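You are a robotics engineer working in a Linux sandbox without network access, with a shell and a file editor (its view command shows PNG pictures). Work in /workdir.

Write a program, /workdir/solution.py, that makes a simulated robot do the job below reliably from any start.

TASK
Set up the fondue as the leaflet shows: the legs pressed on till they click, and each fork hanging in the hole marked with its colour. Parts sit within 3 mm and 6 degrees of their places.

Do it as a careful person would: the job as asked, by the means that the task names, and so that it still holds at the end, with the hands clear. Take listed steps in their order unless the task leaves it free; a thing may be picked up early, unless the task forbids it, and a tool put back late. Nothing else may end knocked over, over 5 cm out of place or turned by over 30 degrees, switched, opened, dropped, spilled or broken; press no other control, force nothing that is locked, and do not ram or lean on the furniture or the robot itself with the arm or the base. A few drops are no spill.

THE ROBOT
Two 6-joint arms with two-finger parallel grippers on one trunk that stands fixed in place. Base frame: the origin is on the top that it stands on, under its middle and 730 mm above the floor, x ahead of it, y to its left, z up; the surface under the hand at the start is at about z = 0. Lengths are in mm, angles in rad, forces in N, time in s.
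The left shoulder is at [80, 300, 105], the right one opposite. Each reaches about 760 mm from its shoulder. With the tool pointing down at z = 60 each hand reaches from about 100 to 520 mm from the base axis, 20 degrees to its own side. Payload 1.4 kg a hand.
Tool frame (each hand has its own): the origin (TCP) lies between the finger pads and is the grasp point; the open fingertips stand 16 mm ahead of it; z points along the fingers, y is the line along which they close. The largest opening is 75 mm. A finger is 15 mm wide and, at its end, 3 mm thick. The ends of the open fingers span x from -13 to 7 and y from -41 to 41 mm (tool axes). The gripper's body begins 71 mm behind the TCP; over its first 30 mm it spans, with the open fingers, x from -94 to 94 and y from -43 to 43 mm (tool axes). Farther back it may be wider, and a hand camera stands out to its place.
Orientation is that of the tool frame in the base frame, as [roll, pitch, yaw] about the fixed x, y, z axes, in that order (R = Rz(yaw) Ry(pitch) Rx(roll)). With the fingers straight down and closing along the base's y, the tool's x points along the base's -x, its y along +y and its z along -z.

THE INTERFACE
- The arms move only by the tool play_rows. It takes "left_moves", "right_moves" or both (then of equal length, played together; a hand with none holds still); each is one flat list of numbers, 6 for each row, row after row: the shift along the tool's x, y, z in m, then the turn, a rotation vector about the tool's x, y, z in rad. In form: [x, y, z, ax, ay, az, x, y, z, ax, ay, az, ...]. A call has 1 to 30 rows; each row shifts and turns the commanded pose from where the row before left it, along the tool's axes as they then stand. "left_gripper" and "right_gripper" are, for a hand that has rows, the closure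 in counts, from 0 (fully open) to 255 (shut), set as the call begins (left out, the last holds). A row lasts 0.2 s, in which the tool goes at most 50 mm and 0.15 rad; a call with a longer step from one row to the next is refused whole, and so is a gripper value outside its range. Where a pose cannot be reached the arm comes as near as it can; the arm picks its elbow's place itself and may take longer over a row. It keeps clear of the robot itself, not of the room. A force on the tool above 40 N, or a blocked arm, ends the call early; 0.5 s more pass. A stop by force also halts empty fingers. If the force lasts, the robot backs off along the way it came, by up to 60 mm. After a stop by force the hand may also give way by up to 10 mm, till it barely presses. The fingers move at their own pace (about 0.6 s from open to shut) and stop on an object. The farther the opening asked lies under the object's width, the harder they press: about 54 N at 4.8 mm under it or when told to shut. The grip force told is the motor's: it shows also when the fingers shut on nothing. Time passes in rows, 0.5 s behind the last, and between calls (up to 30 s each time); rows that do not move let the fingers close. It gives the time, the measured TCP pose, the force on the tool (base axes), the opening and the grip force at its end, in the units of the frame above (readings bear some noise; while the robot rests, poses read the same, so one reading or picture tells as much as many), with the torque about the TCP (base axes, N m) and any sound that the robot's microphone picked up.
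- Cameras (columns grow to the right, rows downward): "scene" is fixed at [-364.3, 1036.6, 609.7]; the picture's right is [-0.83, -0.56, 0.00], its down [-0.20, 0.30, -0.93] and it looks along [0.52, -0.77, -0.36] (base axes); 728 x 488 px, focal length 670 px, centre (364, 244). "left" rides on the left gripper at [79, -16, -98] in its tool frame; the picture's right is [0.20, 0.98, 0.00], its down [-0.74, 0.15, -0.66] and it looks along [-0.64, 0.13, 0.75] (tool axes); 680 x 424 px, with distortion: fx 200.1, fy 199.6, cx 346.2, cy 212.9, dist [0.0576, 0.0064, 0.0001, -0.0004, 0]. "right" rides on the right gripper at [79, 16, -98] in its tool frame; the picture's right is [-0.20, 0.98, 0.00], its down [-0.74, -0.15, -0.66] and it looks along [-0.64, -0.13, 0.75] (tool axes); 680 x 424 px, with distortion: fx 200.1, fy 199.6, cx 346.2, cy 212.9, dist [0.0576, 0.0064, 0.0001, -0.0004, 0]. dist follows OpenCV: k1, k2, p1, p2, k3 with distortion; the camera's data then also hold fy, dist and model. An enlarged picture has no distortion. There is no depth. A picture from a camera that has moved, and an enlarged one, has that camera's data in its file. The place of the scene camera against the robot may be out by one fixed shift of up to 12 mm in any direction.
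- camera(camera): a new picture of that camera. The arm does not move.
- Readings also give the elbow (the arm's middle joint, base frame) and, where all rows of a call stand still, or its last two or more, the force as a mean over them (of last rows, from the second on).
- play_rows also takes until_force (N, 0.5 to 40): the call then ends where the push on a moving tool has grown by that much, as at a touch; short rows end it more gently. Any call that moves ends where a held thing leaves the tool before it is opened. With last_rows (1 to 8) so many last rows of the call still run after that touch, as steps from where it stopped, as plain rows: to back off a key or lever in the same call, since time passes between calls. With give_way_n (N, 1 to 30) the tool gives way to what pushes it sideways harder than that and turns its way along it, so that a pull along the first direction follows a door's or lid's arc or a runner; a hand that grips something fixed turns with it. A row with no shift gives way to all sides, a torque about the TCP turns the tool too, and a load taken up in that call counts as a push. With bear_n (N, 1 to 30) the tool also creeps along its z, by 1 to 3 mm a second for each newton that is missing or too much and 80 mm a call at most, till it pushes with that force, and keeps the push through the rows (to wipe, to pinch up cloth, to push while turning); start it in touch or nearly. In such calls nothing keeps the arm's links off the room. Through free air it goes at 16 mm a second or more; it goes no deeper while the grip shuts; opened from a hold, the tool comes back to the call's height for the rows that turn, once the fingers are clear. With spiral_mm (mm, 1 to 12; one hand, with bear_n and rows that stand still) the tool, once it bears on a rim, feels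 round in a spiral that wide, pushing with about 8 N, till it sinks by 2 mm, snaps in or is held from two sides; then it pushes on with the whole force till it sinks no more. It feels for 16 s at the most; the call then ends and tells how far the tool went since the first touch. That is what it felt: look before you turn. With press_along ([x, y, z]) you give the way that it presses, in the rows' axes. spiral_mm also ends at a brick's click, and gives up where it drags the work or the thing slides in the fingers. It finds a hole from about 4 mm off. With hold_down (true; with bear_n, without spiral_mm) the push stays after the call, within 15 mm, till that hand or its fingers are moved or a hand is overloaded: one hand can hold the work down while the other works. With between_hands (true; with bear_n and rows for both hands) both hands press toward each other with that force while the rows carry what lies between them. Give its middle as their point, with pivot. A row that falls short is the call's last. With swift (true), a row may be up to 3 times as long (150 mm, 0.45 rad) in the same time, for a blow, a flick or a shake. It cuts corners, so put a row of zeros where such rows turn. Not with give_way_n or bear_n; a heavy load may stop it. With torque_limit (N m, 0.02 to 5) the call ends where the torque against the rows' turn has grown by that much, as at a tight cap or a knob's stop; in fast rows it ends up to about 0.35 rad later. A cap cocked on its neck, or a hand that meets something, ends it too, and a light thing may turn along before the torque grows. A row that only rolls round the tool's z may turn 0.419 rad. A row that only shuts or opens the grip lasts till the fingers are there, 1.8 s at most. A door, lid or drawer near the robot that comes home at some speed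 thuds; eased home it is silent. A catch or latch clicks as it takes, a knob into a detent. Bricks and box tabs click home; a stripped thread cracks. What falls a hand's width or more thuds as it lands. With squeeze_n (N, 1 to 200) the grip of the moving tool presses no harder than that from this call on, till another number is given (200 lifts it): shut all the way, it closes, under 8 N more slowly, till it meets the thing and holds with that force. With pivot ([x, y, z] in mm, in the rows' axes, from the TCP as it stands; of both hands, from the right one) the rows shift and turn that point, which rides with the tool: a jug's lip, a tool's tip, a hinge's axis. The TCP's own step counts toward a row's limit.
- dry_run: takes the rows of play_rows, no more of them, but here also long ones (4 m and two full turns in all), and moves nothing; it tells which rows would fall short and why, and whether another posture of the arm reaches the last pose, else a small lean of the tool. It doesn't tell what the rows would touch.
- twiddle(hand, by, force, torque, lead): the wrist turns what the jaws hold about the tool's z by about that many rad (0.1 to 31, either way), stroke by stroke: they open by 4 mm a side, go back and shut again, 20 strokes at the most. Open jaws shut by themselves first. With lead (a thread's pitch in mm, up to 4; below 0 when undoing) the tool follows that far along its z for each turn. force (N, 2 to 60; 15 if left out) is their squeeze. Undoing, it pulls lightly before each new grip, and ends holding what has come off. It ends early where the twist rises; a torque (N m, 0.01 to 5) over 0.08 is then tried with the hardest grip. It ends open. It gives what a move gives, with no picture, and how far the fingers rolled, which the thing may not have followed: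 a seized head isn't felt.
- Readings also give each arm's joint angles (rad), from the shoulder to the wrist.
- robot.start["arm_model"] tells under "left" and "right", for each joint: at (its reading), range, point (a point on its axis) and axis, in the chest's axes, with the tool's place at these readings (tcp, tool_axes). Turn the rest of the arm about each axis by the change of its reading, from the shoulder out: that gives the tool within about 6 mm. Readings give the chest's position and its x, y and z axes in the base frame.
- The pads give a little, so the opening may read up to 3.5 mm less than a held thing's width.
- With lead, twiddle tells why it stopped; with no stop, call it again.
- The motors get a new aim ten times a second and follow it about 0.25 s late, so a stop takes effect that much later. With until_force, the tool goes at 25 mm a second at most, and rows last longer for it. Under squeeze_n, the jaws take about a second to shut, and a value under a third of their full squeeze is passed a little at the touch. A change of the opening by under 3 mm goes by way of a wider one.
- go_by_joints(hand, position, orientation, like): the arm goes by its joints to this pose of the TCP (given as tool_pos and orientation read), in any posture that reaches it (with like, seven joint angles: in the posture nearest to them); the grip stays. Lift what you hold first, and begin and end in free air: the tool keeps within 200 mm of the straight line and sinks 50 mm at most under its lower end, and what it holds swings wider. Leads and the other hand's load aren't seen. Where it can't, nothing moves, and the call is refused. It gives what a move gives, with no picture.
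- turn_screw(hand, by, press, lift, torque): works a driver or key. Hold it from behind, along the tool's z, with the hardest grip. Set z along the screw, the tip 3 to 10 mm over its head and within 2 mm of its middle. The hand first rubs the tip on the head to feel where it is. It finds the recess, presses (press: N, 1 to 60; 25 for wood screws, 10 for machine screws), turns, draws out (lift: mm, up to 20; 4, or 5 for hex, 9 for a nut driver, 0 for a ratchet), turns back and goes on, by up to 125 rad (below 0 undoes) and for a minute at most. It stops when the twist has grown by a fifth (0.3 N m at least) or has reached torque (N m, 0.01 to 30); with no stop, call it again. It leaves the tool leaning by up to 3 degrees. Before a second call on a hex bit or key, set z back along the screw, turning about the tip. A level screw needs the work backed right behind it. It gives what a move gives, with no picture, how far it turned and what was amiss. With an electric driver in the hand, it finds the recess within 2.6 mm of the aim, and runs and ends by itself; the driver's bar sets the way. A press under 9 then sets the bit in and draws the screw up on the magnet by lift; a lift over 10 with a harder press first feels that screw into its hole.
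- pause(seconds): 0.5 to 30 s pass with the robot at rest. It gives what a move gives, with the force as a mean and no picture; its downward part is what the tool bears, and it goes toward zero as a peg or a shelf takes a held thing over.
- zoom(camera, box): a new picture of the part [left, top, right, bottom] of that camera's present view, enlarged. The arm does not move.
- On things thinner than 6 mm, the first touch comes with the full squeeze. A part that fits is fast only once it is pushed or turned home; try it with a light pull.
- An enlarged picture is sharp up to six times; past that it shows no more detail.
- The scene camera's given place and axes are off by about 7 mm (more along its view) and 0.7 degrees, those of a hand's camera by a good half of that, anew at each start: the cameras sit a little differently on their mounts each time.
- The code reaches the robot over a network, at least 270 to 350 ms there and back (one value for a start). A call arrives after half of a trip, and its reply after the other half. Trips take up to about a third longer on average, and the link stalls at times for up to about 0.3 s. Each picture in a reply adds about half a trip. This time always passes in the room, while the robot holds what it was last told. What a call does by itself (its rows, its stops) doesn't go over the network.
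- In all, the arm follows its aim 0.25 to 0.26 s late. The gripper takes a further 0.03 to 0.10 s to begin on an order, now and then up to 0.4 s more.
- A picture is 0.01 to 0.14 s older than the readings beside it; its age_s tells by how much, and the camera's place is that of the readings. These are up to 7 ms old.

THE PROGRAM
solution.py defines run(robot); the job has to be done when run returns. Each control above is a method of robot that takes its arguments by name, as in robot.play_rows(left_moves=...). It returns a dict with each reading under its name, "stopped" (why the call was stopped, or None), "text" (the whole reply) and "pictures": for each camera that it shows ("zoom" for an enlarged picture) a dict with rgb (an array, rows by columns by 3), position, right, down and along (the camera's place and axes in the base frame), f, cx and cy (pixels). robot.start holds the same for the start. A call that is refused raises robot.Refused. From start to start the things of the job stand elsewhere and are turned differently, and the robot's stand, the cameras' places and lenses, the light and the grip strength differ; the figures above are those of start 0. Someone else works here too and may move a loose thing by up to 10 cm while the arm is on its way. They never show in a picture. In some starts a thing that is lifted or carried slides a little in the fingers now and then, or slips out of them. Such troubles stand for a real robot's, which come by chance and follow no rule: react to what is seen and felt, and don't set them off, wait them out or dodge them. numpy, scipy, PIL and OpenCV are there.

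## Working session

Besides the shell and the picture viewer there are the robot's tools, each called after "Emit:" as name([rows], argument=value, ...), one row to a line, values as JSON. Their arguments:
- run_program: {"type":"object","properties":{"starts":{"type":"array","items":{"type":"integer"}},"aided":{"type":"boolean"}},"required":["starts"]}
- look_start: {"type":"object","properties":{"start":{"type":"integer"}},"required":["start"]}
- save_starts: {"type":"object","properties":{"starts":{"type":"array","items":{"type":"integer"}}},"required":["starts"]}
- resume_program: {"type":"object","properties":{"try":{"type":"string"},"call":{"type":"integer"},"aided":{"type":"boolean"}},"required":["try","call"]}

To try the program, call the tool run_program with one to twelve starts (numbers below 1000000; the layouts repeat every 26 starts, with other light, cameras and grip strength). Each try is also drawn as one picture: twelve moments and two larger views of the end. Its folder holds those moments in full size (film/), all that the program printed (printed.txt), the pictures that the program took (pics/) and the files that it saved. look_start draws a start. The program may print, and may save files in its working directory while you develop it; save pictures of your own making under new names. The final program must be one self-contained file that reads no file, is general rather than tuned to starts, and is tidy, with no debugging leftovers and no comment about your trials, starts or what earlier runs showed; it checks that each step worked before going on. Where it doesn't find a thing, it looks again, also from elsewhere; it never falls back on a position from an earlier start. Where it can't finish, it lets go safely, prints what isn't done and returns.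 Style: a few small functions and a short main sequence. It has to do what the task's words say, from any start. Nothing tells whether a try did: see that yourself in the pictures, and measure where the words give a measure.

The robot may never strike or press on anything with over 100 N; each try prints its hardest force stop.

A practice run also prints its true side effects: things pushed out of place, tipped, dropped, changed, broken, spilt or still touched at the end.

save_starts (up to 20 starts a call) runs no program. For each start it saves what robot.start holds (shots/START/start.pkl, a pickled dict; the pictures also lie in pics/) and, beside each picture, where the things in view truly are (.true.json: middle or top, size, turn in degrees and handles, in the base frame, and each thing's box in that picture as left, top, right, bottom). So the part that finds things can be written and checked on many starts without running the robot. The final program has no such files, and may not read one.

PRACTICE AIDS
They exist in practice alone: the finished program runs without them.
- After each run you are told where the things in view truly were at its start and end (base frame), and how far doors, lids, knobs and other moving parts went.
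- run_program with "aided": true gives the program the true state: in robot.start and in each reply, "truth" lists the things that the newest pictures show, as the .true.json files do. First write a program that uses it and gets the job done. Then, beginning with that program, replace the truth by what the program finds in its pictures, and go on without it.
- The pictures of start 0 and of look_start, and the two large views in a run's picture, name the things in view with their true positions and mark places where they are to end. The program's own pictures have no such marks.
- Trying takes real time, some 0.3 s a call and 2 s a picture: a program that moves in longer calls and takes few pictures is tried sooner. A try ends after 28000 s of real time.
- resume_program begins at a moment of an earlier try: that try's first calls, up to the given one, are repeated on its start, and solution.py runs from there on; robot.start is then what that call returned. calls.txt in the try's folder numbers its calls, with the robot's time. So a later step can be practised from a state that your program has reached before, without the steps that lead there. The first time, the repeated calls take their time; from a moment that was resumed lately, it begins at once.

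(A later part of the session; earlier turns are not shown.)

Emit:
run_program(starts=[53,57,58,59,60,61,62,63,64,66,75,82], aided=true)

```text
start 53: the program ran to its end; ended at 3030 s after 1682 calls; force stops 0; side effects: none; picture: runs/031_start53/film.png
truly, at the start (base frame, mm): fondue board middle [295.0, 105.0, 14.0], turned -91.0 degrees; burner cup middle [26.0, -124.0, 10.0], turned -97.0 degrees; tea light middle [348.0, -249.0, 8.0], turned 155.0 degrees; pot ring middle [348.0, 336.0, 18.0], turned -95.0 degrees; fondue pot middle [509.0, -251.0, 35.0], turned -40.0 degrees; fondue fork middle [206.0, -67.0, 89.0], turned -98.0 degrees; fondue fork middle [119.0, -55.0, 89.0], turned -98.0 degrees; fondue fork middle [250.0, -72.0, 89.0], turned -98.0 degrees; fondue fork middle [163.0, -61.0, 89.0], turned -98.0 degrees; fondue leg middle [155.0, 484.0, 53.0], turned -85.0 degrees; fondue leg middle [201.0, 487.0, 53.0], turned -85.0 degrees; fondue leg middle [247.0, 491.0, 53.0], turned -85.0 degrees; fondue leg middle [293.0, 495.0, 53.0], turned -85.0 degrees; ring rest middle [348.0, 336.0, 7.0], turned -95.0 degrees; sample sign middle [390.0, -495.0, 20.0], turned -90.0 degrees; leaflet middle [607.0, 133.0, 133.0], turned -95.0 degrees
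truly, at the end (base frame, mm): fondue board middle [296.0, 109.0, 14.0], turned -88.0 degrees; pot ring middle [296.0, 110.0, 90.0], turned -88.0 degrees; fondue pot middle [334.0, 101.0, 114.0], turned -17.0 degrees; fondue fork middle [304.0, 87.0, 131.0], turned -16.0 degrees; fondue fork middle [377.0, 112.0, 96.0], turned -88.0 degrees; fondue fork middle [294.0, 190.0, 96.0], turned -88.0 degrees; fondue fork middle [215.0, 108.0, 96.0], turned -89.0 degrees; fondue leg middle [343.0, 159.0, 57.0], turned -120.0 degrees; fondue leg middle [247.0, 156.0, 57.0], turned -125.0 degrees; fondue leg middle [250.0, 59.0, 57.0], turned -134.0 degrees; fondue leg middle [346.0, 62.0, 57.0], turned -126.0 degrees; light bulb middle [245.0, 605.0, 43.0], turned -90.0 degrees; peg board middle [224.0, 489.0, 10.0], turned 5.0 degrees; lamp slat middle [404.0, 590.0, 71.0], turned 0.0 degrees; sample sign middle [390.0, -495.0, 20.0], turned -90.0 degrees; long trivet bar middle [170.0, -485.0, 9.0], turned 0.0 degrees
cup: it is not where it was
injected drop cup 1
cup: injected
injected drop tea light 2
tea light: injected
injected drop ring 2
ring: injected
injected drop pot 1
pot: injected
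injected drop red fork 3
red fork: injected
red fork: it is not where it was
red fork: the red fork is nowhere to be seen
red fork: it is not where it was
red fork: it is not where it was
red fork: the red fork is nowhere to be seen
red fork: the red fork is nowhere to be seen
red fork: the grip missed it
red fork: it is not where it was
red fork: it is not where it was
red fork: the grip missed it
red fork: it is not where it was
Not done: red fork
real 2431s cpu 218s

start 57: the program ran to its end; ended at 1694 s after 924 calls; force stops 0; side effects: fork yellow is still touched; picture: runs/031_start57/film.png
truly, at the start (base frame, mm): fondue board middle [233.0, 12.0, 14.0], turned -101.0 degrees; burner cup middle [15.0, -103.0, 10.0], turned -99.0 degrees; tea light middle [123.0, -216.0, 8.0], turned 71.0 degrees; pot ring middle [291.0, 245.0, 18.0], turned -92.0 degrees; fondue pot middle [331.0, -348.0, 35.0], turned -111.0 degrees; fondue fork middle [332.0, -159.0, 89.0], turned -87.0 degrees; fondue fork middle [244.0, -163.0, 89.0], turned -87.0 degrees; fondue fork middle [376.0, -157.0, 89.0], turned -87.0 degrees; fondue fork middle [288.0, -161.0, 89.0], turned -87.0 degrees; fondue leg middle [245.0, 396.0, 53.0], turned -95.0 degrees; fondue leg middle [291.0, 392.0, 53.0], turned -95.0 degrees; fondue leg middle [337.0, 388.0, 53.0], turned -95.0 degrees; ring rest middle [291.0, 245.0, 7.0], turned -92.0 degrees; fork holder middle [310.0, -160.0, 43.0], turned 3.0 degrees; peg board middle [268.0, 394.0, 10.0], turned -5.0 degrees; lamp slat middle [404.0, 490.0, 71.0], turned 0.0 degrees
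truly, at the end (base frame, mm): fondue board middle [301.0, 30.0, 14.0], turned -101.0 degrees; pot ring middle [302.0, 30.0, 90.0], turned -101.0 degrees; fondue pot middle [327.0, -2.0, 114.0], turned -55.0 degrees; fondue fork middle [332.0, -159.0, 89.0], turned -87.0 degrees; fondue fork middle [264.0, -475.0, 207.0], turned 173.0 degrees; fondue fork middle [317.0, 110.0, 96.0], turned -75.0 degrees; fondue fork middle [222.0, 46.0, 96.0], turned -54.0 degrees; fondue leg middle [358.0, 68.0, 57.0], turned -130.0 degrees; fondue leg middle [245.0, -8.0, 57.0], turned -154.0 degrees; fondue leg middle [339.0, -26.0, 57.0], turned -161.0 degrees; light bulb middle [245.0, 505.0, 43.0], turned -90.0 degrees; lamp slat middle [404.0, 490.0, 71.0], turned 0.0 degrees; lamp slat middle [404.0, 528.0, 71.0], turned 0.0 degrees; lamp slat middle [404.0, 566.0, 71.0], turned 0.0 degrees; bulb block middle [245.0, 505.0, 11.0], turned -90.0 degrees; lamp slat middle [404.0, 604.0, 71.0], turned 0.0 degrees
injected drop cup 2
cup: injected
cup: the board is not where it was
injected drop tea light 2
tea light: injected
injected drop pot 1
pot: injected
yellow fork: it does not go into its seat
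yellow fork: it does not go into its seat
yellow fork: it does not go into its seat
yellow fork: it does not go into its seat
yellow fork: it does not go into its seat
yellow fork: it does not go into its seat
yellow fork: it does not go into its seat
yellow fork: it does not go into its seat
yellow fork: it does not go into its seat
yellow fork: it does not go into its seat
yellow fork: it does not go into its seat
yellow fork: it does not go into its seat
yellow fork: it does not go into its seat
yellow fork: it does not go into its seat
yellow fork: it does not go into its seat
Not done: yellow fork, red fork
real 1815s cpu 168s

start 58: the program ran to its end; ended at 460 s after 270 calls; force stops 0; side effects: none; picture: runs/031_start58/film.png
truly, at the start (base frame, mm): fondue board middle [227.0, 114.0, 14.0], turned -92.0 degrees; burner cup middle [417.0, 45.0, 10.0], turned 104.0 degrees; tea light middle [31.0, -177.0, 8.0], turned -160.0 degrees; pot ring middle [257.0, 348.0, 18.0], turned -91.0 degrees; fondue pot middle [386.0, -206.0, 35.0], turned -21.0 degrees; fondue fork middle [319.0, -54.0, 89.0], turned -88.0 degrees; fondue fork middle [231.0, -57.0, 89.0], turned -88.0 degrees; fondue fork middle [363.0, -52.0, 89.0], turned -88.0 degrees; fondue fork middle [275.0, -55.0, 89.0], turned -88.0 degrees; fondue leg middle [293.0, 522.0, 53.0], turned -89.0 degrees; fondue leg middle [339.0, 523.0, 53.0], turned -89.0 degrees; fondue leg middle [385.0, 524.0, 53.0], turned -89.0 degrees; ring rest middle [257.0, 348.0, 7.0], turned -91.0 degrees; sample sign middle [390.0, -495.0, 20.0], turned -90.0 degrees; leaflet middle [601.0, 162.0, 133.0], turned -91.0 degrees; peg board middle [316.0, 522.0, 10.0], turned 1.0 degrees
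truly, at the end (base frame, mm): fondue board middle [227.0, 114.0, 14.0], turned -92.0 degrees; burner cup middle [227.0, 114.0, 21.0], turned 140.0 degrees; tea light middle [82.0, -209.0, 8.0], turned -161.0 degrees; pot ring middle [257.0, 348.0, 18.0], turned -91.0 degrees; fondue pot middle [386.0, -206.0, 35.0], turned -21.0 degrees; fondue fork middle [319.0, -54.0, 89.0], turned -88.0 degrees; fondue fork middle [231.0, -57.0, 89.0], turned -88.0 degrees; fondue fork middle [363.0, -52.0, 89.0], turned -88.0 degrees; fondue fork middle [275.0, -55.0, 89.0], turned -88.0 degrees; fondue leg middle [247.0, 521.0, 53.0], turned -89.0 degrees; fondue leg middle [293.0, 522.0, 53.0], turned -89.0 degrees; fondue leg middle [339.0, 523.0, 53.0], turned -89.0 degrees; fondue leg middle [385.0, 524.0, 53.0], turned -89.0 degrees; light bulb middle [245.0, 605.0, 43.0], turned -90.0 degrees; lamp slat middle [404.0, 590.0, 71.0], turned 0.0 degrees; peg board middle [316.0, 522.0, 10.0], turned 1.0 degrees
injected drop cup 3
cup: injected
injected drop tea light 1
tea light: injected
tea light: it is not where it was
tea light: no grip suits it
tea light: no grip suits it
tea light: no grip suits it
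tea light: no grip suits it
tea light: no grip suits it
tea light: no grip suits it
tea light: no grip suits it
tea light: no grip suits it
tea light: no grip suits it
tea light: no grip suits it
Not done: tea light, leg, leg, leg, leg, ring, pot, blue fork, green fork, yellow fork, red fork
real 485s cpu 48s

start 59: the program ran to its end; ended at 1603 s after 864 calls; force stops 0; side effects: none; picture: runs/031_start59/film.png
truly, at the start (base frame, mm): fondue board middle [254.0, 106.0, 14.0], turned -83.0 degrees; burner cup middle [44.0, -170.0, 10.0], turned -73.0 degrees; tea light middle [183.0, -153.0, 8.0], turned -40.0 degrees; pot ring middle [270.0, 341.0, 18.0], turned -86.0 degrees; fondue pot middle [385.0, -276.0, 35.0], turned -7.0 degrees; fondue fork middle [353.0, -72.0, 89.0], turned -91.0 degrees; fondue fork middle [265.0, -70.0, 89.0], turned -91.0 degrees; fondue fork middle [397.0, -72.0, 89.0], turned -91.0 degrees; fondue fork middle [309.0, -71.0, 89.0], turned -91.0 degrees; fondue leg middle [231.0, 502.0, 53.0], turned -90.0 degrees; fondue leg middle [277.0, 502.0, 53.0], turned -90.0 degrees; fondue leg middle [323.0, 502.0, 53.0], turned -90.0 degrees; fondue leg middle [369.0, 502.0, 53.0], turned -90.0 degrees; leaflet middle [552.0, 226.0, 133.0], turned -91.0 degrees; ring rest middle [270.0, 341.0, 7.0], turned -86.0 degrees; sample sign middle [390.0, -495.0, 20.0], turned -90.0 degrees
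truly, at the end (base frame, mm): fondue board middle [254.0, 106.0, 14.0], turned -83.0 degrees; pot ring middle [254.0, 105.0, 90.0], turned -84.0 degrees; fondue pot middle [286.0, 80.0, 114.0], turned -39.0 degrees; fondue fork middle [263.0, 25.0, 96.0], turned -50.0 degrees; fondue fork middle [335.0, 114.0, 96.0], turned -83.0 degrees; fondue fork middle [246.0, 186.0, 96.0], turned -88.0 degrees; fondue fork middle [174.0, 97.0, 96.0], turned -46.0 degrees; fondue leg middle [296.0, 159.0, 57.0], turned -122.0 degrees; fondue leg middle [201.0, 148.0, 57.0], turned -138.0 degrees; fondue leg middle [212.0, 52.0, 57.0], turned -152.0 degrees; fondue leg middle [307.0, 64.0, 57.0], turned -144.0 degrees; light bulb middle [245.0, 605.0, 43.0], turned -90.0 degrees; peg board middle [300.0, 502.0, 10.0], turned 0.0 degrees; lamp slat middle [404.0, 590.0, 71.0], turned 0.0 degrees; lamp slat middle [404.0, 628.0, 71.0], turned 0.0 degrees; sample sign middle [390.0, -495.0, 20.0], turned -90.0 degrees
injected drop cup 2
cup: injected
injected drop tea light 1
tea light: injected
leg: it does not go into its seat
injected drop ring 1
ring: injected
injected drop pot 3
pot: injected
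injected drop red fork 1
red fork: injected
The fondue is set up.
real 1626s cpu 141s

start 60: the program ran to its end; ended at 1615 s after 849 calls; force stops 0; side effects: none; picture: runs/031_start60/film.png
truly, at the start (base frame, mm): fondue board middle [270.0, 110.0, 14.0], turned -90.0 degrees; burner cup middle [230.0, -128.0, 10.0], turned -72.0 degrees; tea light middle [110.0, -110.0, 8.0], turned -22.0 degrees; pot ring middle [315.0, 331.0, 18.0], turned -86.0 degrees; fondue pot middle [379.0, -247.0, 35.0], turned 0.0 degrees; fondue fork middle [300.0, -44.0, 89.0], turned -93.0 degrees; fondue fork middle [212.0, -38.0, 89.0], turned -93.0 degrees; fondue fork middle [344.0, -46.0, 89.0], turned -93.0 degrees; fondue fork middle [256.0, -41.0, 89.0], turned -93.0 degrees; fondue leg middle [237.0, 515.0, 53.0], turned -88.0 degrees; fondue leg middle [283.0, 517.0, 53.0], turned -88.0 degrees; fondue leg middle [329.0, 519.0, 53.0], turned -88.0 degrees; fondue leg middle [375.0, 521.0, 53.0], turned -88.0 degrees; ring rest middle [315.0, 331.0, 7.0], turned -86.0 degrees; sample sign middle [390.0, -495.0, 20.0], turned -90.0 degrees; peg board middle [306.0, 518.0, 10.0], turned 2.0 degrees
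truly, at the end (base frame, mm): fondue board middle [270.0, 110.0, 14.0], turned -90.0 degrees; pot ring middle [269.0, 110.0, 90.0], turned -90.0 degrees; fondue pot middle [298.0, 81.0, 114.0], turned -45.0 degrees; fondue fork middle [269.0, 29.0, 96.0], turned -90.0 degrees; fondue fork middle [351.0, 110.0, 96.0], turned -92.0 degrees; fondue fork middle [270.0, 191.0, 96.0], turned -91.0 degrees; fondue fork middle [188.0, 111.0, 96.0], turned -90.0 degrees; fondue leg middle [222.0, 158.0, 57.0], turned -137.0 degrees; fondue leg middle [221.0, 62.0, 57.0], turned -129.0 degrees; fondue leg middle [318.0, 62.0, 57.0], turned -151.0 degrees; light bulb middle [245.0, 605.0, 43.0], turned -90.0 degrees; peg board middle [306.0, 518.0, 10.0], turned 2.0 degrees; lamp slat middle [404.0, 590.0, 71.0], turned 0.0 degrees; long trivet bar middle [170.0, -485.0, 9.0], turned 0.0 degrees; sample sign middle [390.0, -495.0, 20.0], turned -90.0 degrees; lamp slat middle [404.0, 628.0, 71.0], turned 0.0 degrees
injected drop cup 3
cup: injected
leg: it does not go into its seat
injected drop ring 1
ring: injected
injected drop pot 3
pot: injected
pot: stopped in row 4 (right hand): the held thing left the tool; the commanded pose is now the measured one
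pot: the arm cannot get there
injected drop red fork 1
red fork: injected
The fondue is set up.
real 1629s cpu 143s

start 61: the program ran to its end; ended at 2442 s after 1324 calls; force stops 0; side effects: none; picture: runs/031_start61/film.png
truly, at the start (base frame, mm): fondue board middle [259.0, 60.0, 14.0], turned -87.0 degrees; burner cup middle [-12.0, -89.0, 10.0], turned -17.0 degrees; tea light middle [456.0, -109.0, 8.0], turned -20.0 degrees; pot ring middle [240.0, 280.0, 18.0], turned -90.0 degrees; fondue pot middle [373.0, -293.0, 35.0], turned 100.0 degrees; fondue fork middle [297.0, -101.0, 89.0], turned -92.0 degrees; fondue fork middle [209.0, -98.0, 89.0], turned -92.0 degrees; fondue fork middle [341.0, -103.0, 89.0], turned -92.0 degrees; fondue fork middle [253.0, -100.0, 89.0], turned -92.0 degrees; fondue leg middle [145.0, 457.0, 53.0], turned -92.0 degrees; fondue leg middle [191.0, 455.0, 53.0], turned -92.0 degrees; fondue leg middle [237.0, 453.0, 53.0], turned -92.0 degrees; fondue leg middle [283.0, 452.0, 53.0], turned -92.0 degrees; ring rest middle [240.0, 280.0, 7.0], turned -90.0 degrees; fork holder middle [275.0, -100.0, 43.0], turned -2.0 degrees; lamp slat middle [404.0, 540.0, 71.0], turned 0.0 degrees
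truly, at the end (base frame, mm): fondue board middle [259.0, 61.0, 14.0], turned -87.0 degrees; burner cup middle [258.0, 62.0, 21.0], turned 169.0 degrees; pot ring middle [260.0, 60.0, 90.0], turned -87.0 degrees; fondue pot middle [296.0, 38.0, 114.0], turned -32.0 degrees; fondue fork middle [324.0, 93.0, 100.0], turned -170.0 degrees; fondue fork middle [344.0, 66.0, 99.0], turned -81.0 degrees; fondue fork middle [255.0, 142.0, 96.0], turned -91.0 degrees; fondue fork middle [178.0, 56.0, 96.0], turned -87.0 degrees; fondue leg middle [304.0, 111.0, 57.0], turned -134.0 degrees; fondue leg middle [208.0, 106.0, 57.0], turned -148.0 degrees; fondue leg middle [213.0, 10.0, 57.0], turned -156.0 degrees; fondue leg middle [309.0, 15.0, 57.0], turned -150.0 degrees; light bulb middle [245.0, 555.0, 43.0], turned -90.0 degrees; lamp slat middle [404.0, 540.0, 71.0], turned 0.0 degrees; lamp slat middle [404.0, 578.0, 71.0], turned 0.0 degrees; peg board middle [214.0, 454.0, 10.0], turned -2.0 degrees
injected drop cup 3
cup: injected
cup: stopped in row 11 (left hand): the held thing left the tool; the commanded pose is now the measured one
injected drop tea light 1
tea light: injected
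injected drop ring 2
ring: injected
injected drop pot 1
pot: injected
injected drop red fork 2
red fork: injected
red fork: the arm cannot get there
red fork: the red fork is nowhere to be seen
red fork: the red fork is nowhere to be seen
red fork: it is not where it was
red fork: it is not where it was
red fork: it is not where it was
red fork: the red fork is nowhere to be seen
red fork: it is not where it was
red fork: it is not where it was
red fork: it is not where it was
red fork: the grip missed it
Not done: red fork
real 2068s cpu 176s

start 62: the program ran to its end; ended at 1429 s after 735 calls; force stops 0; side effects: none; picture: runs/031_start62/film.png
truly, at the start (base frame, mm): fondue board middle [270.0, 110.0, 14.0], turned -90.0 degrees; burner cup middle [134.0, -38.0, 10.0], turned -68.0 degrees; tea light middle [285.0, -328.0, 8.0], turned -152.0 degrees; pot ring middle [243.0, 339.0, 18.0], turned -86.0 degrees; fondue pot middle [338.0, -163.0, 35.0], turned 169.0 degrees; fondue fork middle [312.0, -40.0, 89.0], turned -90.0 degrees; fondue fork middle [224.0, -40.0, 89.0], turned -90.0 degrees; fondue fork middle [356.0, -40.0, 89.0], turned -90.0 degrees; fondue fork middle [268.0, -40.0, 89.0], turned -90.0 degrees; fondue leg middle [136.0, 510.0, 53.0], turned -91.0 degrees; fondue leg middle [182.0, 509.0, 53.0], turned -91.0 degrees; fondue leg middle [228.0, 508.0, 53.0], turned -91.0 degrees; fondue leg middle [274.0, 506.0, 53.0], turned -91.0 degrees; leaflet middle [566.0, 198.0, 133.0], turned -109.0 degrees; ring rest middle [243.0, 339.0, 7.0], turned -86.0 degrees; sample sign middle [390.0, -495.0, 20.0], turned -90.0 degrees
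truly, at the end (base frame, mm): fondue board middle [270.0, 110.0, 14.0], turned -90.0 degrees; pot ring middle [269.0, 110.0, 90.0], turned -90.0 degrees; fondue pot middle [297.0, 82.0, 114.0], turned -44.0 degrees; fondue fork middle [269.0, 28.0, 96.0], turned -93.0 degrees; fondue fork middle [350.0, 109.0, 96.0], turned -90.0 degrees; fondue fork middle [270.0, 190.0, 96.0], turned -92.0 degrees; fondue fork middle [188.0, 110.0, 96.0], turned -89.0 degrees; fondue leg middle [222.0, 158.0, 57.0], turned -145.0 degrees; fondue leg middle [222.0, 62.0, 57.0], turned -144.0 degrees; fondue leg middle [318.0, 62.0, 57.0], turned -136.0 degrees; light bulb middle [245.0, 605.0, 43.0], turned -90.0 degrees; lamp slat middle [404.0, 590.0, 71.0], turned 0.0 degrees; sample sign middle [390.0, -495.0, 20.0], turned -90.0 degrees; long trivet bar middle [170.0, -485.0, 9.0], turned 0.0 degrees; peg board middle [205.0, 508.0, 10.0], turned -1.0 degrees; medium trivet bar middle [170.0, -440.0, 9.0], turned 0.0 degrees
injected drop cup 1
cup: injected
injected drop ring 2
ring: injected
injected drop pot 3
pot: injected
pot: a pose is out of reach
blue fork: it does not go into its seat
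injected drop red fork 1
red fork: injected
The fondue is set up.
real 1458s cpu 123s

start 63: the program ran to its end; ended at 1511 s after 823 calls; force stops 0; side effects: none; picture: runs/031_start63/film.png
truly, at the start (base frame, mm): fondue board middle [244.0, 114.0, 14.0], turned -92.0 degrees; burner cup middle [101.0, -69.0, 10.0], turned -167.0 degrees; tea light middle [255.0, -304.0, 8.0], turned 104.0 degrees; pot ring middle [295.0, 339.0, 18.0], turned -96.0 degrees; fondue pot middle [369.0, -165.0, 35.0], turned 0.0 degrees; fondue fork middle [297.0, -46.0, 89.0], turned -91.0 degrees; fondue fork middle [209.0, -45.0, 89.0], turned -91.0 degrees; fondue fork middle [341.0, -47.0, 89.0], turned -91.0 degrees; fondue fork middle [253.0, -46.0, 89.0], turned -91.0 degrees; fondue leg middle [248.0, 506.0, 53.0], turned -97.0 degrees; fondue leg middle [293.0, 501.0, 53.0], turned -97.0 degrees; fondue leg middle [339.0, 495.0, 53.0], turned -97.0 degrees; fondue leg middle [385.0, 490.0, 53.0], turned -97.0 degrees; light bulb middle [245.0, 605.0, 43.0], turned -90.0 degrees; bulb block middle [245.0, 605.0, 11.0], turned -90.0 degrees; locking plate middle [235.0, 725.0, 9.0], turned -90.0 degrees
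truly, at the end (base frame, mm): fondue board middle [244.0, 115.0, 14.0], turned -92.0 degrees; pot ring middle [243.0, 114.0, 90.0], turned -92.0 degrees; fondue pot middle [270.0, 84.0, 114.0], turned -49.0 degrees; fondue fork middle [414.0, 205.0, 7.0], turned 0.0 degrees; fondue fork middle [325.0, 113.0, 98.0], turned -91.0 degrees; fondue fork middle [246.0, 195.0, 96.0], turned -88.0 degrees; fondue fork middle [163.0, 117.0, 96.0], turned -92.0 degrees; fondue leg middle [293.0, 161.0, 57.0], turned -137.0 degrees; fondue leg middle [197.0, 165.0, 57.0], turned -138.0 degrees; fondue leg middle [194.0, 68.0, 57.0], turned -155.0 degrees; fondue leg middle [290.0, 65.0, 57.0], turned -160.0 degrees; light bulb middle [245.0, 605.0, 43.0], turned -90.0 degrees; peg board middle [316.0, 498.0, 10.0], turned -7.0 degrees; lamp slat middle [404.0, 590.0, 71.0], turned 0.0 degrees; sample sign middle [390.0, -495.0, 20.0], turned -90.0 degrees; long trivet bar middle [170.0, -485.0, 9.0], turned 0.0 degrees
injected drop cup 1
cup: injected
injected drop tea light 3
tea light: injected
injected drop ring 2
ring: injected
injected drop pot 2
pot: injected
injected drop red fork 2
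red fork: injected
red fork: it is not where it was
red fork: it is not where it was
red fork: it is not where it was
red fork: it is not where it was
red fork: it is not where it was
red fork: something is in the way
red fork: something is in the way
red fork: no grip suits it
red fork: no grip suits it
red fork: no grip suits it
red fork: no grip suits it
Not done: red fork
real 1429s cpu 122s

start 64: the program ran to its end; ended at 1812 s after 985 calls; force stops 0; side effects: none; picture: runs/031_start64/film.png
truly, at the start (base frame, mm): fondue board middle [257.0, 114.0, 14.0], turned -89.0 degrees; burner cup middle [318.0, -305.0, 10.0], turned -37.0 degrees; tea light middle [8.0, -130.0, 8.0], turned 89.0 degrees; pot ring middle [244.0, 329.0, 18.0], turned -91.0 degrees; fondue pot middle [327.0, -170.0, 35.0], turned 4.0 degrees; fondue fork middle [306.0, -48.0, 89.0], turned -88.0 degrees; fondue fork middle [218.0, -51.0, 89.0], turned -88.0 degrees; fondue fork middle [350.0, -47.0, 89.0], turned -88.0 degrees; fondue fork middle [262.0, -49.0, 89.0], turned -88.0 degrees; fondue leg middle [140.0, 499.0, 53.0], turned -93.0 degrees; fondue leg middle [186.0, 497.0, 53.0], turned -93.0 degrees; fondue leg middle [232.0, 494.0, 53.0], turned -93.0 degrees; fondue leg middle [278.0, 492.0, 53.0], turned -93.0 degrees; ring rest middle [244.0, 329.0, 7.0], turned -91.0 degrees; sample sign middle [390.0, -495.0, 20.0], turned -90.0 degrees; leaflet middle [623.0, 172.0, 133.0], turned -90.0 degrees
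truly, at the end (base frame, mm): fondue board middle [256.0, 114.0, 14.0], turned -90.0 degrees; pot ring middle [257.0, 114.0, 90.0], turned -89.0 degrees; fondue pot middle [287.0, 88.0, 114.0], turned -45.0 degrees; fondue fork middle [285.0, 95.0, 134.0], turned -120.0 degrees; fondue fork middle [339.0, 115.0, 96.0], turned -89.0 degrees; fondue fork middle [176.0, 114.0, 96.0], turned -87.0 degrees; fondue leg middle [305.0, 66.0, 57.0], turned -150.0 degrees; light bulb middle [245.0, 605.0, 43.0], turned -90.0 degrees; lamp slat middle [404.0, 590.0, 71.0], turned 0.0 degrees; peg board middle [209.0, 495.0, 10.0], turned -3.0 degrees; sample sign middle [390.0, -495.0, 20.0], turned -90.0 degrees; long trivet bar middle [170.0, -485.0, 9.0], turned 0.0 degrees; medium trivet bar middle [170.0, -440.0, 9.0], turned 0.0 degrees; medium trivet bar middle [170.0, -530.0, 9.0], turned 0.0 degrees; lamp slat middle [404.0, 628.0, 71.0], turned 0.0 degrees; bulb block middle [245.0, 605.0, 11.0], turned -90.0 degrees
injected drop tea light 1
tea light: injected
injected drop ring 3
ring: injected
injected drop pot 1
pot: injected
injected drop red fork 2
red fork: injected
red fork: it is not where it was
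red fork: no grip suits it
red fork: no grip suits it
red fork: no grip suits it
red fork: no grip suits it
red fork: no grip suits it
red fork: no grip suits it
red fork: no grip suits it
red fork: no grip suits it
red fork: no grip suits it
red fork: no grip suits it
Not done: red fork
real 1796s cpu 155s

start 66: the program ran to its end; ended at 1606 s after 864 calls; force stops 0; side effects: none; picture: runs/031_start66/film.png
truly, at the start (base frame, mm): fondue board middle [282.0, -491.0, 14.0], turned -87.0 degrees; burner cup middle [98.0, -831.0, 10.0], turned -37.0 degrees; tea light middle [175.0, -825.0, 8.0], turned -127.0 degrees; pot ring middle [370.0, -266.0, 18.0], turned -95.0 degrees; fondue pot middle [357.0, -811.0, 35.0], turned 149.0 degrees; fondue fork middle [310.0, -650.0, 89.0], turned -88.0 degrees; fondue fork middle [222.0, -654.0, 89.0], turned -88.0 degrees; fondue fork middle [353.0, -649.0, 89.0], turned -88.0 degrees; fondue fork middle [266.0, -652.0, 89.0], turned -88.0 degrees; fondue leg middle [195.0, -89.0, 53.0], turned -86.0 degrees; fondue leg middle [241.0, -86.0, 53.0], turned -86.0 degrees; fondue leg middle [287.0, -83.0, 53.0], turned -86.0 degrees; fondue leg middle [333.0, -79.0, 53.0], turned -86.0 degrees; ring rest middle [370.0, -266.0, 7.0], turned -95.0 degrees; lamp slat middle [404.0, 180.0, 71.0], turned 0.0 degrees; lamp slat middle [404.0, 142.0, 71.0], turned 0.0 degrees
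truly, at the end (base frame, mm): fondue board middle [282.0, -490.0, 14.0], turned -87.0 degrees; pot ring middle [282.0, -490.0, 90.0], turned -87.0 degrees; fondue pot middle [313.0, -514.0, 114.0], turned -42.0 degrees; fondue fork middle [286.0, -571.0, 96.0], turned -87.0 degrees; fondue fork middle [363.0, -487.0, 96.0], turned -89.0 degrees; fondue fork middle [278.0, -408.0, 96.0], turned -86.0 degrees; fondue fork middle [201.0, -494.0, 96.0], turned -88.0 degrees; fondue leg middle [237.0, -541.0, 57.0], turned -149.0 degrees; fondue leg middle [333.0, -536.0, 57.0], turned -142.0 degrees; fork holder middle [288.0, -651.0, 43.0], turned 2.0 degrees; ring rest middle [370.0, -266.0, 7.0], turned -95.0 degrees; leaflet middle [599.0, 370.0, 133.0], turned -90.0 degrees; lamp slat middle [404.0, 180.0, 71.0], turned 0.0 degrees; leaflet middle [609.0, -427.0, 133.0], turned -84.0 degrees; lamp slat middle [404.0, 142.0, 71.0], turned 0.0 degrees; locking plate middle [235.0, 125.0, 9.0], turned -90.0 degrees
injected drop tea light 1
tea light: injected
leg: it does not go into its seat
leg: it does not go into its seat
injected drop ring 3
ring: injected
pot: it is not where it was
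injected drop pot 1
pot: injected
injected drop red fork 1
red fork: injected
red fork: a pose is out of reach
The fondue is set up.
real 1632s cpu 142s

start 75: the program ran to its end; ended at 1502 s after 778 calls; force stops 0; side effects: none; picture: runs/031_start75/film.png
truly, at the start (base frame, mm): fondue board middle [281.0, -197.0, 14.0], turned -92.0 degrees; burner cup middle [224.0, -474.0, 10.0], turned 158.0 degrees; tea light middle [209.0, -617.0, 8.0], turned -148.0 degrees; pot ring middle [282.0, 33.0, 18.0], turned -88.0 degrees; fondue pot middle [377.0, -535.0, 35.0], turned -91.0 degrees; fondue fork middle [374.0, -364.0, 89.0], turned -78.0 degrees; fondue fork middle [288.0, -382.0, 89.0], turned -78.0 degrees; fondue fork middle [417.0, -354.0, 89.0], turned -78.0 degrees; fondue fork middle [331.0, -373.0, 89.0], turned -78.0 degrees; fondue leg middle [229.0, 189.0, 53.0], turned -77.0 degrees; fondue leg middle [274.0, 199.0, 53.0], turned -77.0 degrees; fondue leg middle [319.0, 209.0, 53.0], turned -77.0 degrees; lamp slat middle [404.0, 290.0, 71.0], turned 0.0 degrees; lamp slat middle [404.0, 328.0, 71.0], turned 0.0 degrees; lamp slat middle [404.0, 366.0, 71.0], turned 0.0 degrees; lamp slat middle [404.0, 404.0, 71.0], turned 0.0 degrees
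truly, at the end (base frame, mm): fondue board middle [281.0, -198.0, 14.0], turned -92.0 degrees; burner cup middle [281.0, -198.0, 21.0], turned -127.0 degrees; pot ring middle [282.0, -198.0, 90.0], turned -92.0 degrees; fondue pot middle [309.0, -225.0, 114.0], turned -46.0 degrees; fondue fork middle [279.0, -279.0, 96.0], turned -93.0 degrees; fondue fork middle [363.0, -202.0, 96.0], turned -4.0 degrees; fondue fork middle [285.0, -118.0, 96.0], turned -34.0 degrees; fondue fork middle [201.0, -195.0, 96.0], turned -92.0 degrees; fondue leg middle [235.0, -148.0, 57.0], turned -140.0 degrees; fondue leg middle [231.0, -244.0, 57.0], turned -142.0 degrees; fondue leg middle [327.0, -248.0, 57.0], turned -121.0 degrees; lamp slat middle [404.0, 480.0, 71.0], turned 0.0 degrees; lamp slat middle [404.0, 442.0, 71.0], turned 0.0 degrees; lamp slat middle [404.0, 404.0, 71.0], turned 0.0 degrees; lamp slat middle [404.0, 366.0, 71.0], turned 0.0 degrees; locking plate middle [235.0, 425.0, 9.0], turned -90.0 degrees
injected drop cup 1
cup: injected
injected drop ring 1
ring: injected
injected drop pot 2
pot: injected
pot: the arm cannot get there
blue fork: it does not go into its seat
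blue fork: it does not go into its seat
injected drop red fork 3
red fork: injected
The fondue is set up.
real 1543s cpu 131s

start 82: the program ran to its end; ended at 1258 s after 665 calls; force stops 0; side effects: none; picture: runs/031_start82/film.png
truly, at the start (base frame, mm): fondue board middle [270.0, 110.0, 14.0], turned -90.0 degrees; burner cup middle [133.0, -150.0, 10.0], turned -104.0 degrees; tea light middle [297.0, -188.0, 8.0], turned 138.0 degrees; pot ring middle [262.0, 334.0, 18.0], turned -83.0 degrees; fondue pot middle [430.0, -227.0, 35.0], turned 99.0 degrees; fondue fork middle [312.0, -40.0, 89.0], turned -90.0 degrees; fondue fork middle [356.0, -40.0, 89.0], turned -90.0 degrees; fondue fork middle [268.0, -40.0, 89.0], turned -90.0 degrees; fondue leg middle [225.0, 522.0, 53.0], turned -98.0 degrees; fondue leg middle [271.0, 516.0, 53.0], turned -98.0 degrees; fondue leg middle [316.0, 510.0, 53.0], turned -98.0 degrees; fondue leg middle [362.0, 504.0, 53.0], turned -98.0 degrees; ring rest middle [262.0, 334.0, 7.0], turned -83.0 degrees; leaflet middle [588.0, 181.0, 133.0], turned -103.0 degrees; sample sign middle [390.0, -495.0, 20.0], turned -90.0 degrees; peg board middle [294.0, 513.0, 10.0], turned -8.0 degrees
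truly, at the end (base frame, mm): fondue board middle [270.0, 110.0, 14.0], turned -90.0 degrees; burner cup middle [270.0, 110.0, 21.0], turned -67.0 degrees; tea light middle [270.0, 110.0, 28.0], turned 176.0 degrees; pot ring middle [269.0, 110.0, 90.0], turned -90.0 degrees; fondue pot middle [298.0, 82.0, 114.0], turned -44.0 degrees; fondue fork middle [269.0, 29.0, 96.0], turned -91.0 degrees; fondue fork middle [350.0, 110.0, 96.0], turned -91.0 degrees; fondue fork middle [270.0, 191.0, 96.0], turned -92.0 degrees; fondue fork middle [187.0, 110.0, 96.0], turned -91.0 degrees; fondue leg middle [318.0, 158.0, 57.0], turned -128.0 degrees; fondue leg middle [222.0, 159.0, 57.0], turned -136.0 degrees; fondue leg middle [221.0, 62.0, 57.0], turned -144.0 degrees; fondue leg middle [318.0, 62.0, 57.0], turned -149.0 degrees; light bulb middle [245.0, 605.0, 43.0], turned -90.0 degrees; peg board middle [293.0, 513.0, 10.0], turned -7.0 degrees; lamp slat middle [404.0, 590.0, 71.0], turned 0.0 degrees
injected drop tea light 3
tea light: injected
injected drop ring 2
ring: injected
injected drop pot 2
pot: injected
pot: the arm cannot get there
injected drop red fork 3
red fork: injected
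The fondue is set up.
real 1310s cpu 115s
```

```bash
cd /workdir; grep -n -A150 "^== yellow fork" runs/031_start57/debug.txt | grep -v -E "route|settle|   fit|sees" | head -90 | cut -c1-150; grep -A40 "INJECT drop tea" runs/031_start58/debug.txt | cut -c1-150
```

```text
1045:== yellow fork
1046- grip right (9, 8) cost 6.40 h138
1053- at grasp [ 0.9  0.1 -0.4  0.1  0.3 -0.1]
1054- opening 13.0
1074- hover [-0.7 -1.3 82.2 -0.6  0.2  0. ]
1089- hover [ 0.3  0.1 75.3 -0.  -0.   0.1]
1104- hover [-0.8  0.8 74.5 -0.1  0.2 -0.7]
1120- hover [-1.   1.  73.9  0.   0.4 -0.6]
1135- hover [-0.2  0.  73.5 -0.1  0.  -0.6]
1136- down to 66 [ 2.9 -3.  69.2  0.  -1.1  0.2] F [-5.6 -2.4 -3.5]
1137-TROUBLE it does not go into its seat
1138:== yellow fork
1158- hover [ 1.6 -0.2 86.7  0.2 -0.3  0.1]
1176- hover [-0.7 -1.2 74.5 -0.1  0.1  0.4]
1191- hover [-0.4  0.5 74.6  0.   0.2  0.7]
1206- hover [-1.3 -0.3 74.4 -0.1  0.1 -0.9]
1221- hover [-0.2  0.1 75.5 -0.  -0.1 -0.5]
1222- down to 66 [ 3.5 -2.4 70.   0.1 -1.2  0.2] F [ 0.6 -0.1  1.8]
1223-TROUBLE it does not go into its seat
1224:== yellow fork
1244- hover [-0.2 -0.1 86.4 -0.  -0.3 -0.6]
1260- hover [ 0.4 -0.1 75.  -0.1  0.  -0.3]
1275- hover [ 0.1  0.5 74.9 -0.  -0.   0.8]
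1290- hover [ 0.4 -0.6 75.6 -0.1 -0.2  0.2]
1307- hover [ 0.4 -1.2 74.4  0.1 -0.1 -0.6]
1308- down to 66 [ 4.8 -3.7 70.1  0.3 -1.4  0. ] F [-5.5 -0.9 -3.4]
1309-TROUBLE it does not go into its seat
1310:== yellow fork
1330- hover [ 0.3  0.8 84.   0.1  0.1 -0. ]
1346- hover [-0.6 -1.1 75.1 -0.1 -0.2 -0.5]
1361- hover [-0.3 -0.5 74.8 -0.1 -0.1  0.4]
1378- hover [ 0.5 -0.8 77.1 -0.2 -0.4  0.3]
1393- hover [ 0.2 -0.3 77.9 -0.  -0.3 -0.5]
1394- down to 66 [ 1.3 -0.7 71.   0.2 -0.7 -0.1] F [3.1 1.3 4. ]
1395-TROUBLE it does not go into its seat
1396:== yellow fork
1400- down to 66 [ 4.2 -0.8 70.3  0.7 -0.9 -0.1] F [ 0.  -0.1  3.4]
1401-TROUBLE it does not go into its seat
1402:== yellow fork
1423- hover [ 0.  -1.5 82.5  0.3 -0.4  1.3]
1440- hover [-0.8  0.2 74.2 -0.   0.2  0.7]
1455- hover [-0.5  0.7 74.  -0.1  0.3 -0.2]
1470- hover [-0.1  0.5 74.7 -0.1 -0.   0.5]
1488- hover [-0.1  0.9 75.7  0.1  0.  -1. ]
1489- down to 66 [ 4.2 -2.3 71.1  0.3 -1.4  0.1] F [3.7 1.6 5.2]
1490-TROUBLE it does not go into its seat
1491:== yellow fork
1509- hover [ 1.4 -1.1 87.8  0.2 -0.5 -0.4]
1525- hover [-0.1 -0.1 73.9 -0.1  0.1 -0.3]
1540- hover [ 1.1  0.7 76.6  0.2 -0.1  0.2]
1555- hover [ 0.3  0.5 75.   0.1  0.1  0.2]
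1570- hover [ 0.2 -0.9 74.5 -0.1  0.   0.3]
1571- down to 66 [ 3.  -4.1 71.1  0.1 -1.5  0. ] F [1.5 1.2 2.3]
1572-TROUBLE it does not go into its seat
1573:== yellow fork
1593- hover [ 1.5  0.2 85.7  0.2 -0.3  0.1]
1608- hover [-1.3  0.2 72.4 -0.3  0.4 -0.7]
1623- hover [ 0.9 -0.2 76.6 -0.  -0.3  0.5]
1639- hover [-0.7 -0.5 74.9 -0.2 -0.1  0.9]
1654- hover [-0.4 -0.5 73.9 -0.   0.2 -1. ]
1655- down to 66 [ 2.7 -2.4 71.3  0.2 -1.3  0. ] F [-0.9 -1.  -0.3]
1656-TROUBLE it does not go into its seat
1657:== yellow fork
1660- down to 66 [ 3.5 -0.1 70.3  0.5 -1.2  0. ] F [-0.6  0.2  1.6]
1661-TROUBLE it does not go into its seat
1662:== yellow fork
1682- hover [ 1.2 -1.6 84.5  0.4 -0.4  1.4]
1698- hover [-0.6 -0.3 74.1  0.1 -0.1  0.4]
1714- hover [ 0.5 -0.1 76.5  0.2 -0.2 -0.7]
1729- hover [ 1.9 -0.1 76.8  0.2 -0.3  0.1]
1744- hover [ 0.5  0.1 75.9 -0.  -0.2  0.3]
1745- down to 66 [ 3.3 -3.3 71.3  0.2 -1.5  0.1] F [2.5 0.7 3. ]
1746-TROUBLE it does not go into its seat
1747:== yellow fork
1767- hover [-0.5 -0.6 83.9 -0.   0.1 -0.8]
1784- hover [ 0.5 -0.3 74.6 -0.1 -0.1 -0.3]
1802- hover [ 0.1 -0.3 76.8 -0.  -0.3  0.3]
1817- hover [ 0.7 -0.5 76.6  0.  -0.3  0.5]
1832- hover [-0.9  0.6 73.3 -0.1  0.4  0.5]
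1833- down to 66 [ 2.2 -3.  71.6  0.1 -1.3  0. ] F [1.3 0.2 2.3]
1834-TROUBLE it does not go into its seat
1835:== yellow fork
1855- hover [-0.1  1.6 82.3  0.1  0.4 -0.1]
1870- hover [ 0.2 -0.5 77.7 -0.2 -0.2 -0.6]
1885- hover [ 0.6 -1.2 74.8 -0.  -0.3 -0.4]
1903- hover [-0.  -0.9 75.3 -0.  -0.1  0.8]
1918- hover [-1.1 -1.6 73.1 -0.3  0.1  0.5]
1919- down to 66 [ 3.  -4.6 71.2  0.2 -1.5 -0.1] F [-2.1 -0.8 -1.1]
1920-TROUBLE it does not go into its seat
1925- down to 66 [ 4.  -0.9 70.2  0.5 -1.2  0.1] F [ 0.  -1.2  1.4]
INJECT drop tea light 1 [  31.4 -177.8   26.3]
TROUBLE injected
== tea light
  route 1 ends [19.7 84.8] lack 0.0
  route 0 ends [84.1 69.9] lack 0.0
  route 0 ends [70.1 72.7] lack 0.0
candidate [  32 -180    0] 0.72
spot tea light [  32. -180.    0.] 0 +
 grip right (4, 11) cost 5.83 h24
  route 0 ends [72.4  7.3] lack 1.9
   fit 53 c258 tea light OK n97 s0.96 u1 [-2.2 -0.1 -0.8 -0.2  0.8 -0.5 -0. ] 1.1px/mm
   fit 54 c260 tea light BAD n155 s0.00 u0 [0. 0. 0. 0. 0. 0. 0.] 4.6px/mm
TROUBLE it is not where it was
== tea light
  route 0 ends [ 8.6 72.2] lack 0.0
  route 0 ends [70.8 71.3] lack 0.0
candidate [  72 -212    0] 0.72
spot tea light [  72. -212.   15.] 0 +
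 grip left (0, 0) cost inf h24
TROUBLE no grip suits it
== tea light
 grip left (0, 0) cost inf h24
TROUBLE no grip suits it
== tea light
 grip left (0, 0) cost inf h24
TROUBLE no grip suits it
== tea light
 grip left (0, 0) cost inf h24
TROUBLE no grip suits it
== tea light
 grip left (0, 0) cost inf h24
TROUBLE no grip suits it
== tea light
 grip left (0, 0) cost inf h24
TROUBLE no grip suits it
== tea light
 grip left (0, 0) cost inf h24
TROUBLE no grip suits it
== tea light
 grip left (0, 0) cost inf h24
TROUBLE no grip suits it
```

```bash
cd /workdir; sed -n '1045,1075p;1120,1137p' runs/031_start57/debug.txt | cut -c1-140; cd dev; cat t20.py
```

```text
== yellow fork
 grip right (9, 8) cost 6.40 h138
  route 1 ends [16.8 61.3] lack 0.0
   fit 590 c639 yellow fork OK n92 s0.93 u2 [ 1.3  0.6 -0.3  0.1  0.3 -0.  -0.1] 5.0px/mm
  settle [ 0.4 -0.6  1.2  0.2  0.   0. ] bias [ 0.3 -1.6  2.  -5.6 -2.   0.8] F [-0.9  0.9 -0.6]
   fit 591 c642 yellow fork OK n102 s0.82 u2 [-0.9  0.4 -0.9 -0.1  0.2  0.  -0.5] 4.1px/mm
  settle [-0.3  0.2  0.   0.   0.2 -0.1] bias [-0.9 -1.9  2.5 -6.3 -3.3  0.3] F [-0.1 -0.1 -1.2]
   fit 592 c645 yellow fork OK n115 s0.85 u3 [-0.1  1.1  0.   0.   0.1  0.  -0.6] 4.2px/mm
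 at grasp [ 0.9  0.1 -0.4  0.1  0.3 -0.1]
 opening 13.0
   fit 593 c648 yellow fork OK n79 s0.84 u2 [-0.3 -0.2  0.2  0.   0.1 -0.1 -0.5] 3.9px/mm
   fit 594 c648 yellow fork OK n79 s0.87 u2 [-0.6 -0.4  0.2 -0.1  0.3 -0.2 -0.6] 3.9px/mm
   fit 595 c648 yellow fork OK n79 s0.97 u6 [-7.  -7.1  0.9 -4.9  4.8 -1.1 -0.8] 3.9px/mm
  sees yellow fork [27, 26, 29] SLID
  route 2 ends [14.9 14. ] lack 0.0
  settle [ 0.6 -0.4 -2.3 -0.   0.4  0.3] bias [-1.  -2.9  2.  -6.5 -4.9 -0.3] F [1.  0.4 0.3]
   fit 596 c653 yellow fork OK n78 s0.99 u4 [ 0.7 -0.  -0.1 -0.3 -0.3  0.3 -0.6] 3.9px/mm
   fit 597 c653 yellow fork OK n78 s1.00 u4 [ 1.2  0.4 -0.1 -0.  -0.6  0.2 -0.6] 3.9px/mm
   fit 598 c653 yellow fork OK n78 s1.00 u1 [ 1.2  0.3 -0.2 -0.3 -0.5 -0.6 -0.5] 3.9px/mm
  sees yellow fork [39, 34, 30] 
   fit 599 c654 ring OK n29 s1.00 u1 [-0.9  0.   0.1  0.1  0.1 -0.  -0.2] 3.1px/mm
   fit 600 c654 pot OK n185 s0.92 u27 [ 1.7  0.5 -0.6  0.1  0.3  0.2  0.9] 3.0px/mm
   fit 601 c654 green fork OK n47 s0.83 u8 [ 0.2  0.1 -0.2 -0.  -0.  -0.5 -1. ] 2.1px/mm
   fit 602 c654 blue fork OK n57 s0.86 u2 [ 1.2  0.5  1.   0.2 -0.9 -0.2 -0.3] 3.1px/mm
   fit 603 c654 ring OK n30 s1.00 u0 [-0.9 -0.   0.1  0.1  0.  -0.  -0.2] 3.1px/mm
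   fit 604 c654 pot OK n185 s0.93 u20 [ 2.1  0.6 -0.3  0.1  0.3  0.8  0.5] 3.0px/mm
   fit 605 c654 green fork OK n47 s0.83 u9 [ 0.5  0.1 -0.6 -0.1  0.2 -0.4 -1. ] 2.1px/mm
   fit 606 c654 blue fork OK n57 s0.86 u3 [ 1.7  0.8  0.8  0.1 -0.8 -0.2 -0.4] 3.1px/mm
  sees board [148, 130] 
 hover [-0.7 -1.3 82.2 -0.6  0.2  0. ]
  settle [ 0.2  0.2  0.4 -0.   0.1  0.1] bias [-1.2 -4.3  5.  -8.5 -5.4 -0.8] F [0.1 0.7 1.3]
 hover [-1.   1.  73.9  0.   0.4 -0.6]
  settle [-0.3  0.2 -1.7  0.   0.1  0.1] bias [-2.  -3.2 -1.4 -4.9 -4.2 -2.3] F [-2.2 -1.3 -3.3]
   fit 640 c666 yellow fork OK n79 s0.99 u1 [ 0.2  0.  -0.   0.  -0.1 -0.5 -0.5] 4.2px/mm
   fit 641 c666 yellow fork OK n79 s0.99 u1 [ 0.3  0.1 -0.1  0.  -0.1 -0.5 -0.4] 4.2px/mm
   fit 642 c666 yellow fork OK n80 s0.97 u1 [ 0.3  0.2 -0.1  0.  -0.1  0.7 -0.4] 4.2px/mm
  sees yellow fork [39, 34, 30] 
   fit 643 c667 ring OK n42 s1.00 u1 [-0.4  0.1 -0.1  0.   0.   0.  -0.4] 3.3px/mm
   fit 644 c667 pot OK n212 s0.88 u0 [ 0.1  0.  -0.  -0.  -0.  -0.   0.1] 3.1px/mm
   fit 645 c667 green fork OK n46 s0.85 u9 [ 0.   0.2 -0.1 -0.  -0.   0.1 -1.1] 2.1px/mm
   fit 646 c667 blue fork OK n54 s0.89 u2 [ 0.2  0.1 -0.2 -0.  -0.1 -0.2 -0.5] 3.1px/mm
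   fit 647 c667 ring OK n42 s1.00 u1 [-0.4  0.2 -0.1  0.   0.  -0.  -0.4] 3.3px/mm
   fit 648 c667 pot OK n212 s0.87 u0 [ 0.2  0.   0.  -0.   0.   0.   0.1] 3.1px/mm
   fit 649 c667 green fork OK n46 s0.85 u9 [ 0.   0.2 -0.1 -0.  -0.   0.1 -1.1] 2.1px/mm
   fit 650 c667 blue fork OK n54 s0.89 u2 [ 0.2  0.1 -0.2 -0.  -0.1 -0.2 -0.5] 3.1px/mm
  sees board [162, 140] 
 hover [-0.2  0.  73.5 -0.1  0.  -0.6]
 down to 66 [ 2.9 -3.  69.2  0.  -1.1  0.2] F [-5.6 -2.4 -3.5]
TROUBLE it does not go into its seat
import glob,sys,re,numpy as np,collections
np.set_printoptions(precision=2,suppress=True)
D=collections.defaultdict(list)
for run in sorted(sum((glob.glob('/workdir/runs/'+a+'*') for a in sys.argv[1:]),[])):
    for l in open(run+'/debug.txt'):
        if l.startswith('== '): name=l.split()[-1]
        m=re.match(r' grip (\w+) \((\d+), (\d+)\)',l)
        if m: side,ti,k=m[1],int(m[2]),int(m[3])
        m=re.match(r' (hover|down to \S+|press) [^\[]*\[([^\]]*)\]',l)
        if m:
            v=np.array(m[2].split(),float); a=0; R=np.array([[np.cos(a),np.sin(a)],[-np.sin(a),np.cos(a)]]); v=np.r_[R@v[:2],v[2]]
            if m[1]=='hover': hover=v; first=True
            elif first:
                first=False; h=float(m[1].split()[-1]); D[name,side,'stuck' if v[2]>h+2.3 else 'in'].append(np.r_[hover[:2],v])
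            elif m[1]=='down to 0' or 'snap' in l: D[name,side,'home'].append(np.r_[hover[:2],v])
for k in sorted(D): print(k,len(D[k]),np.median(D[k],0),np.std(D[k],0))
```

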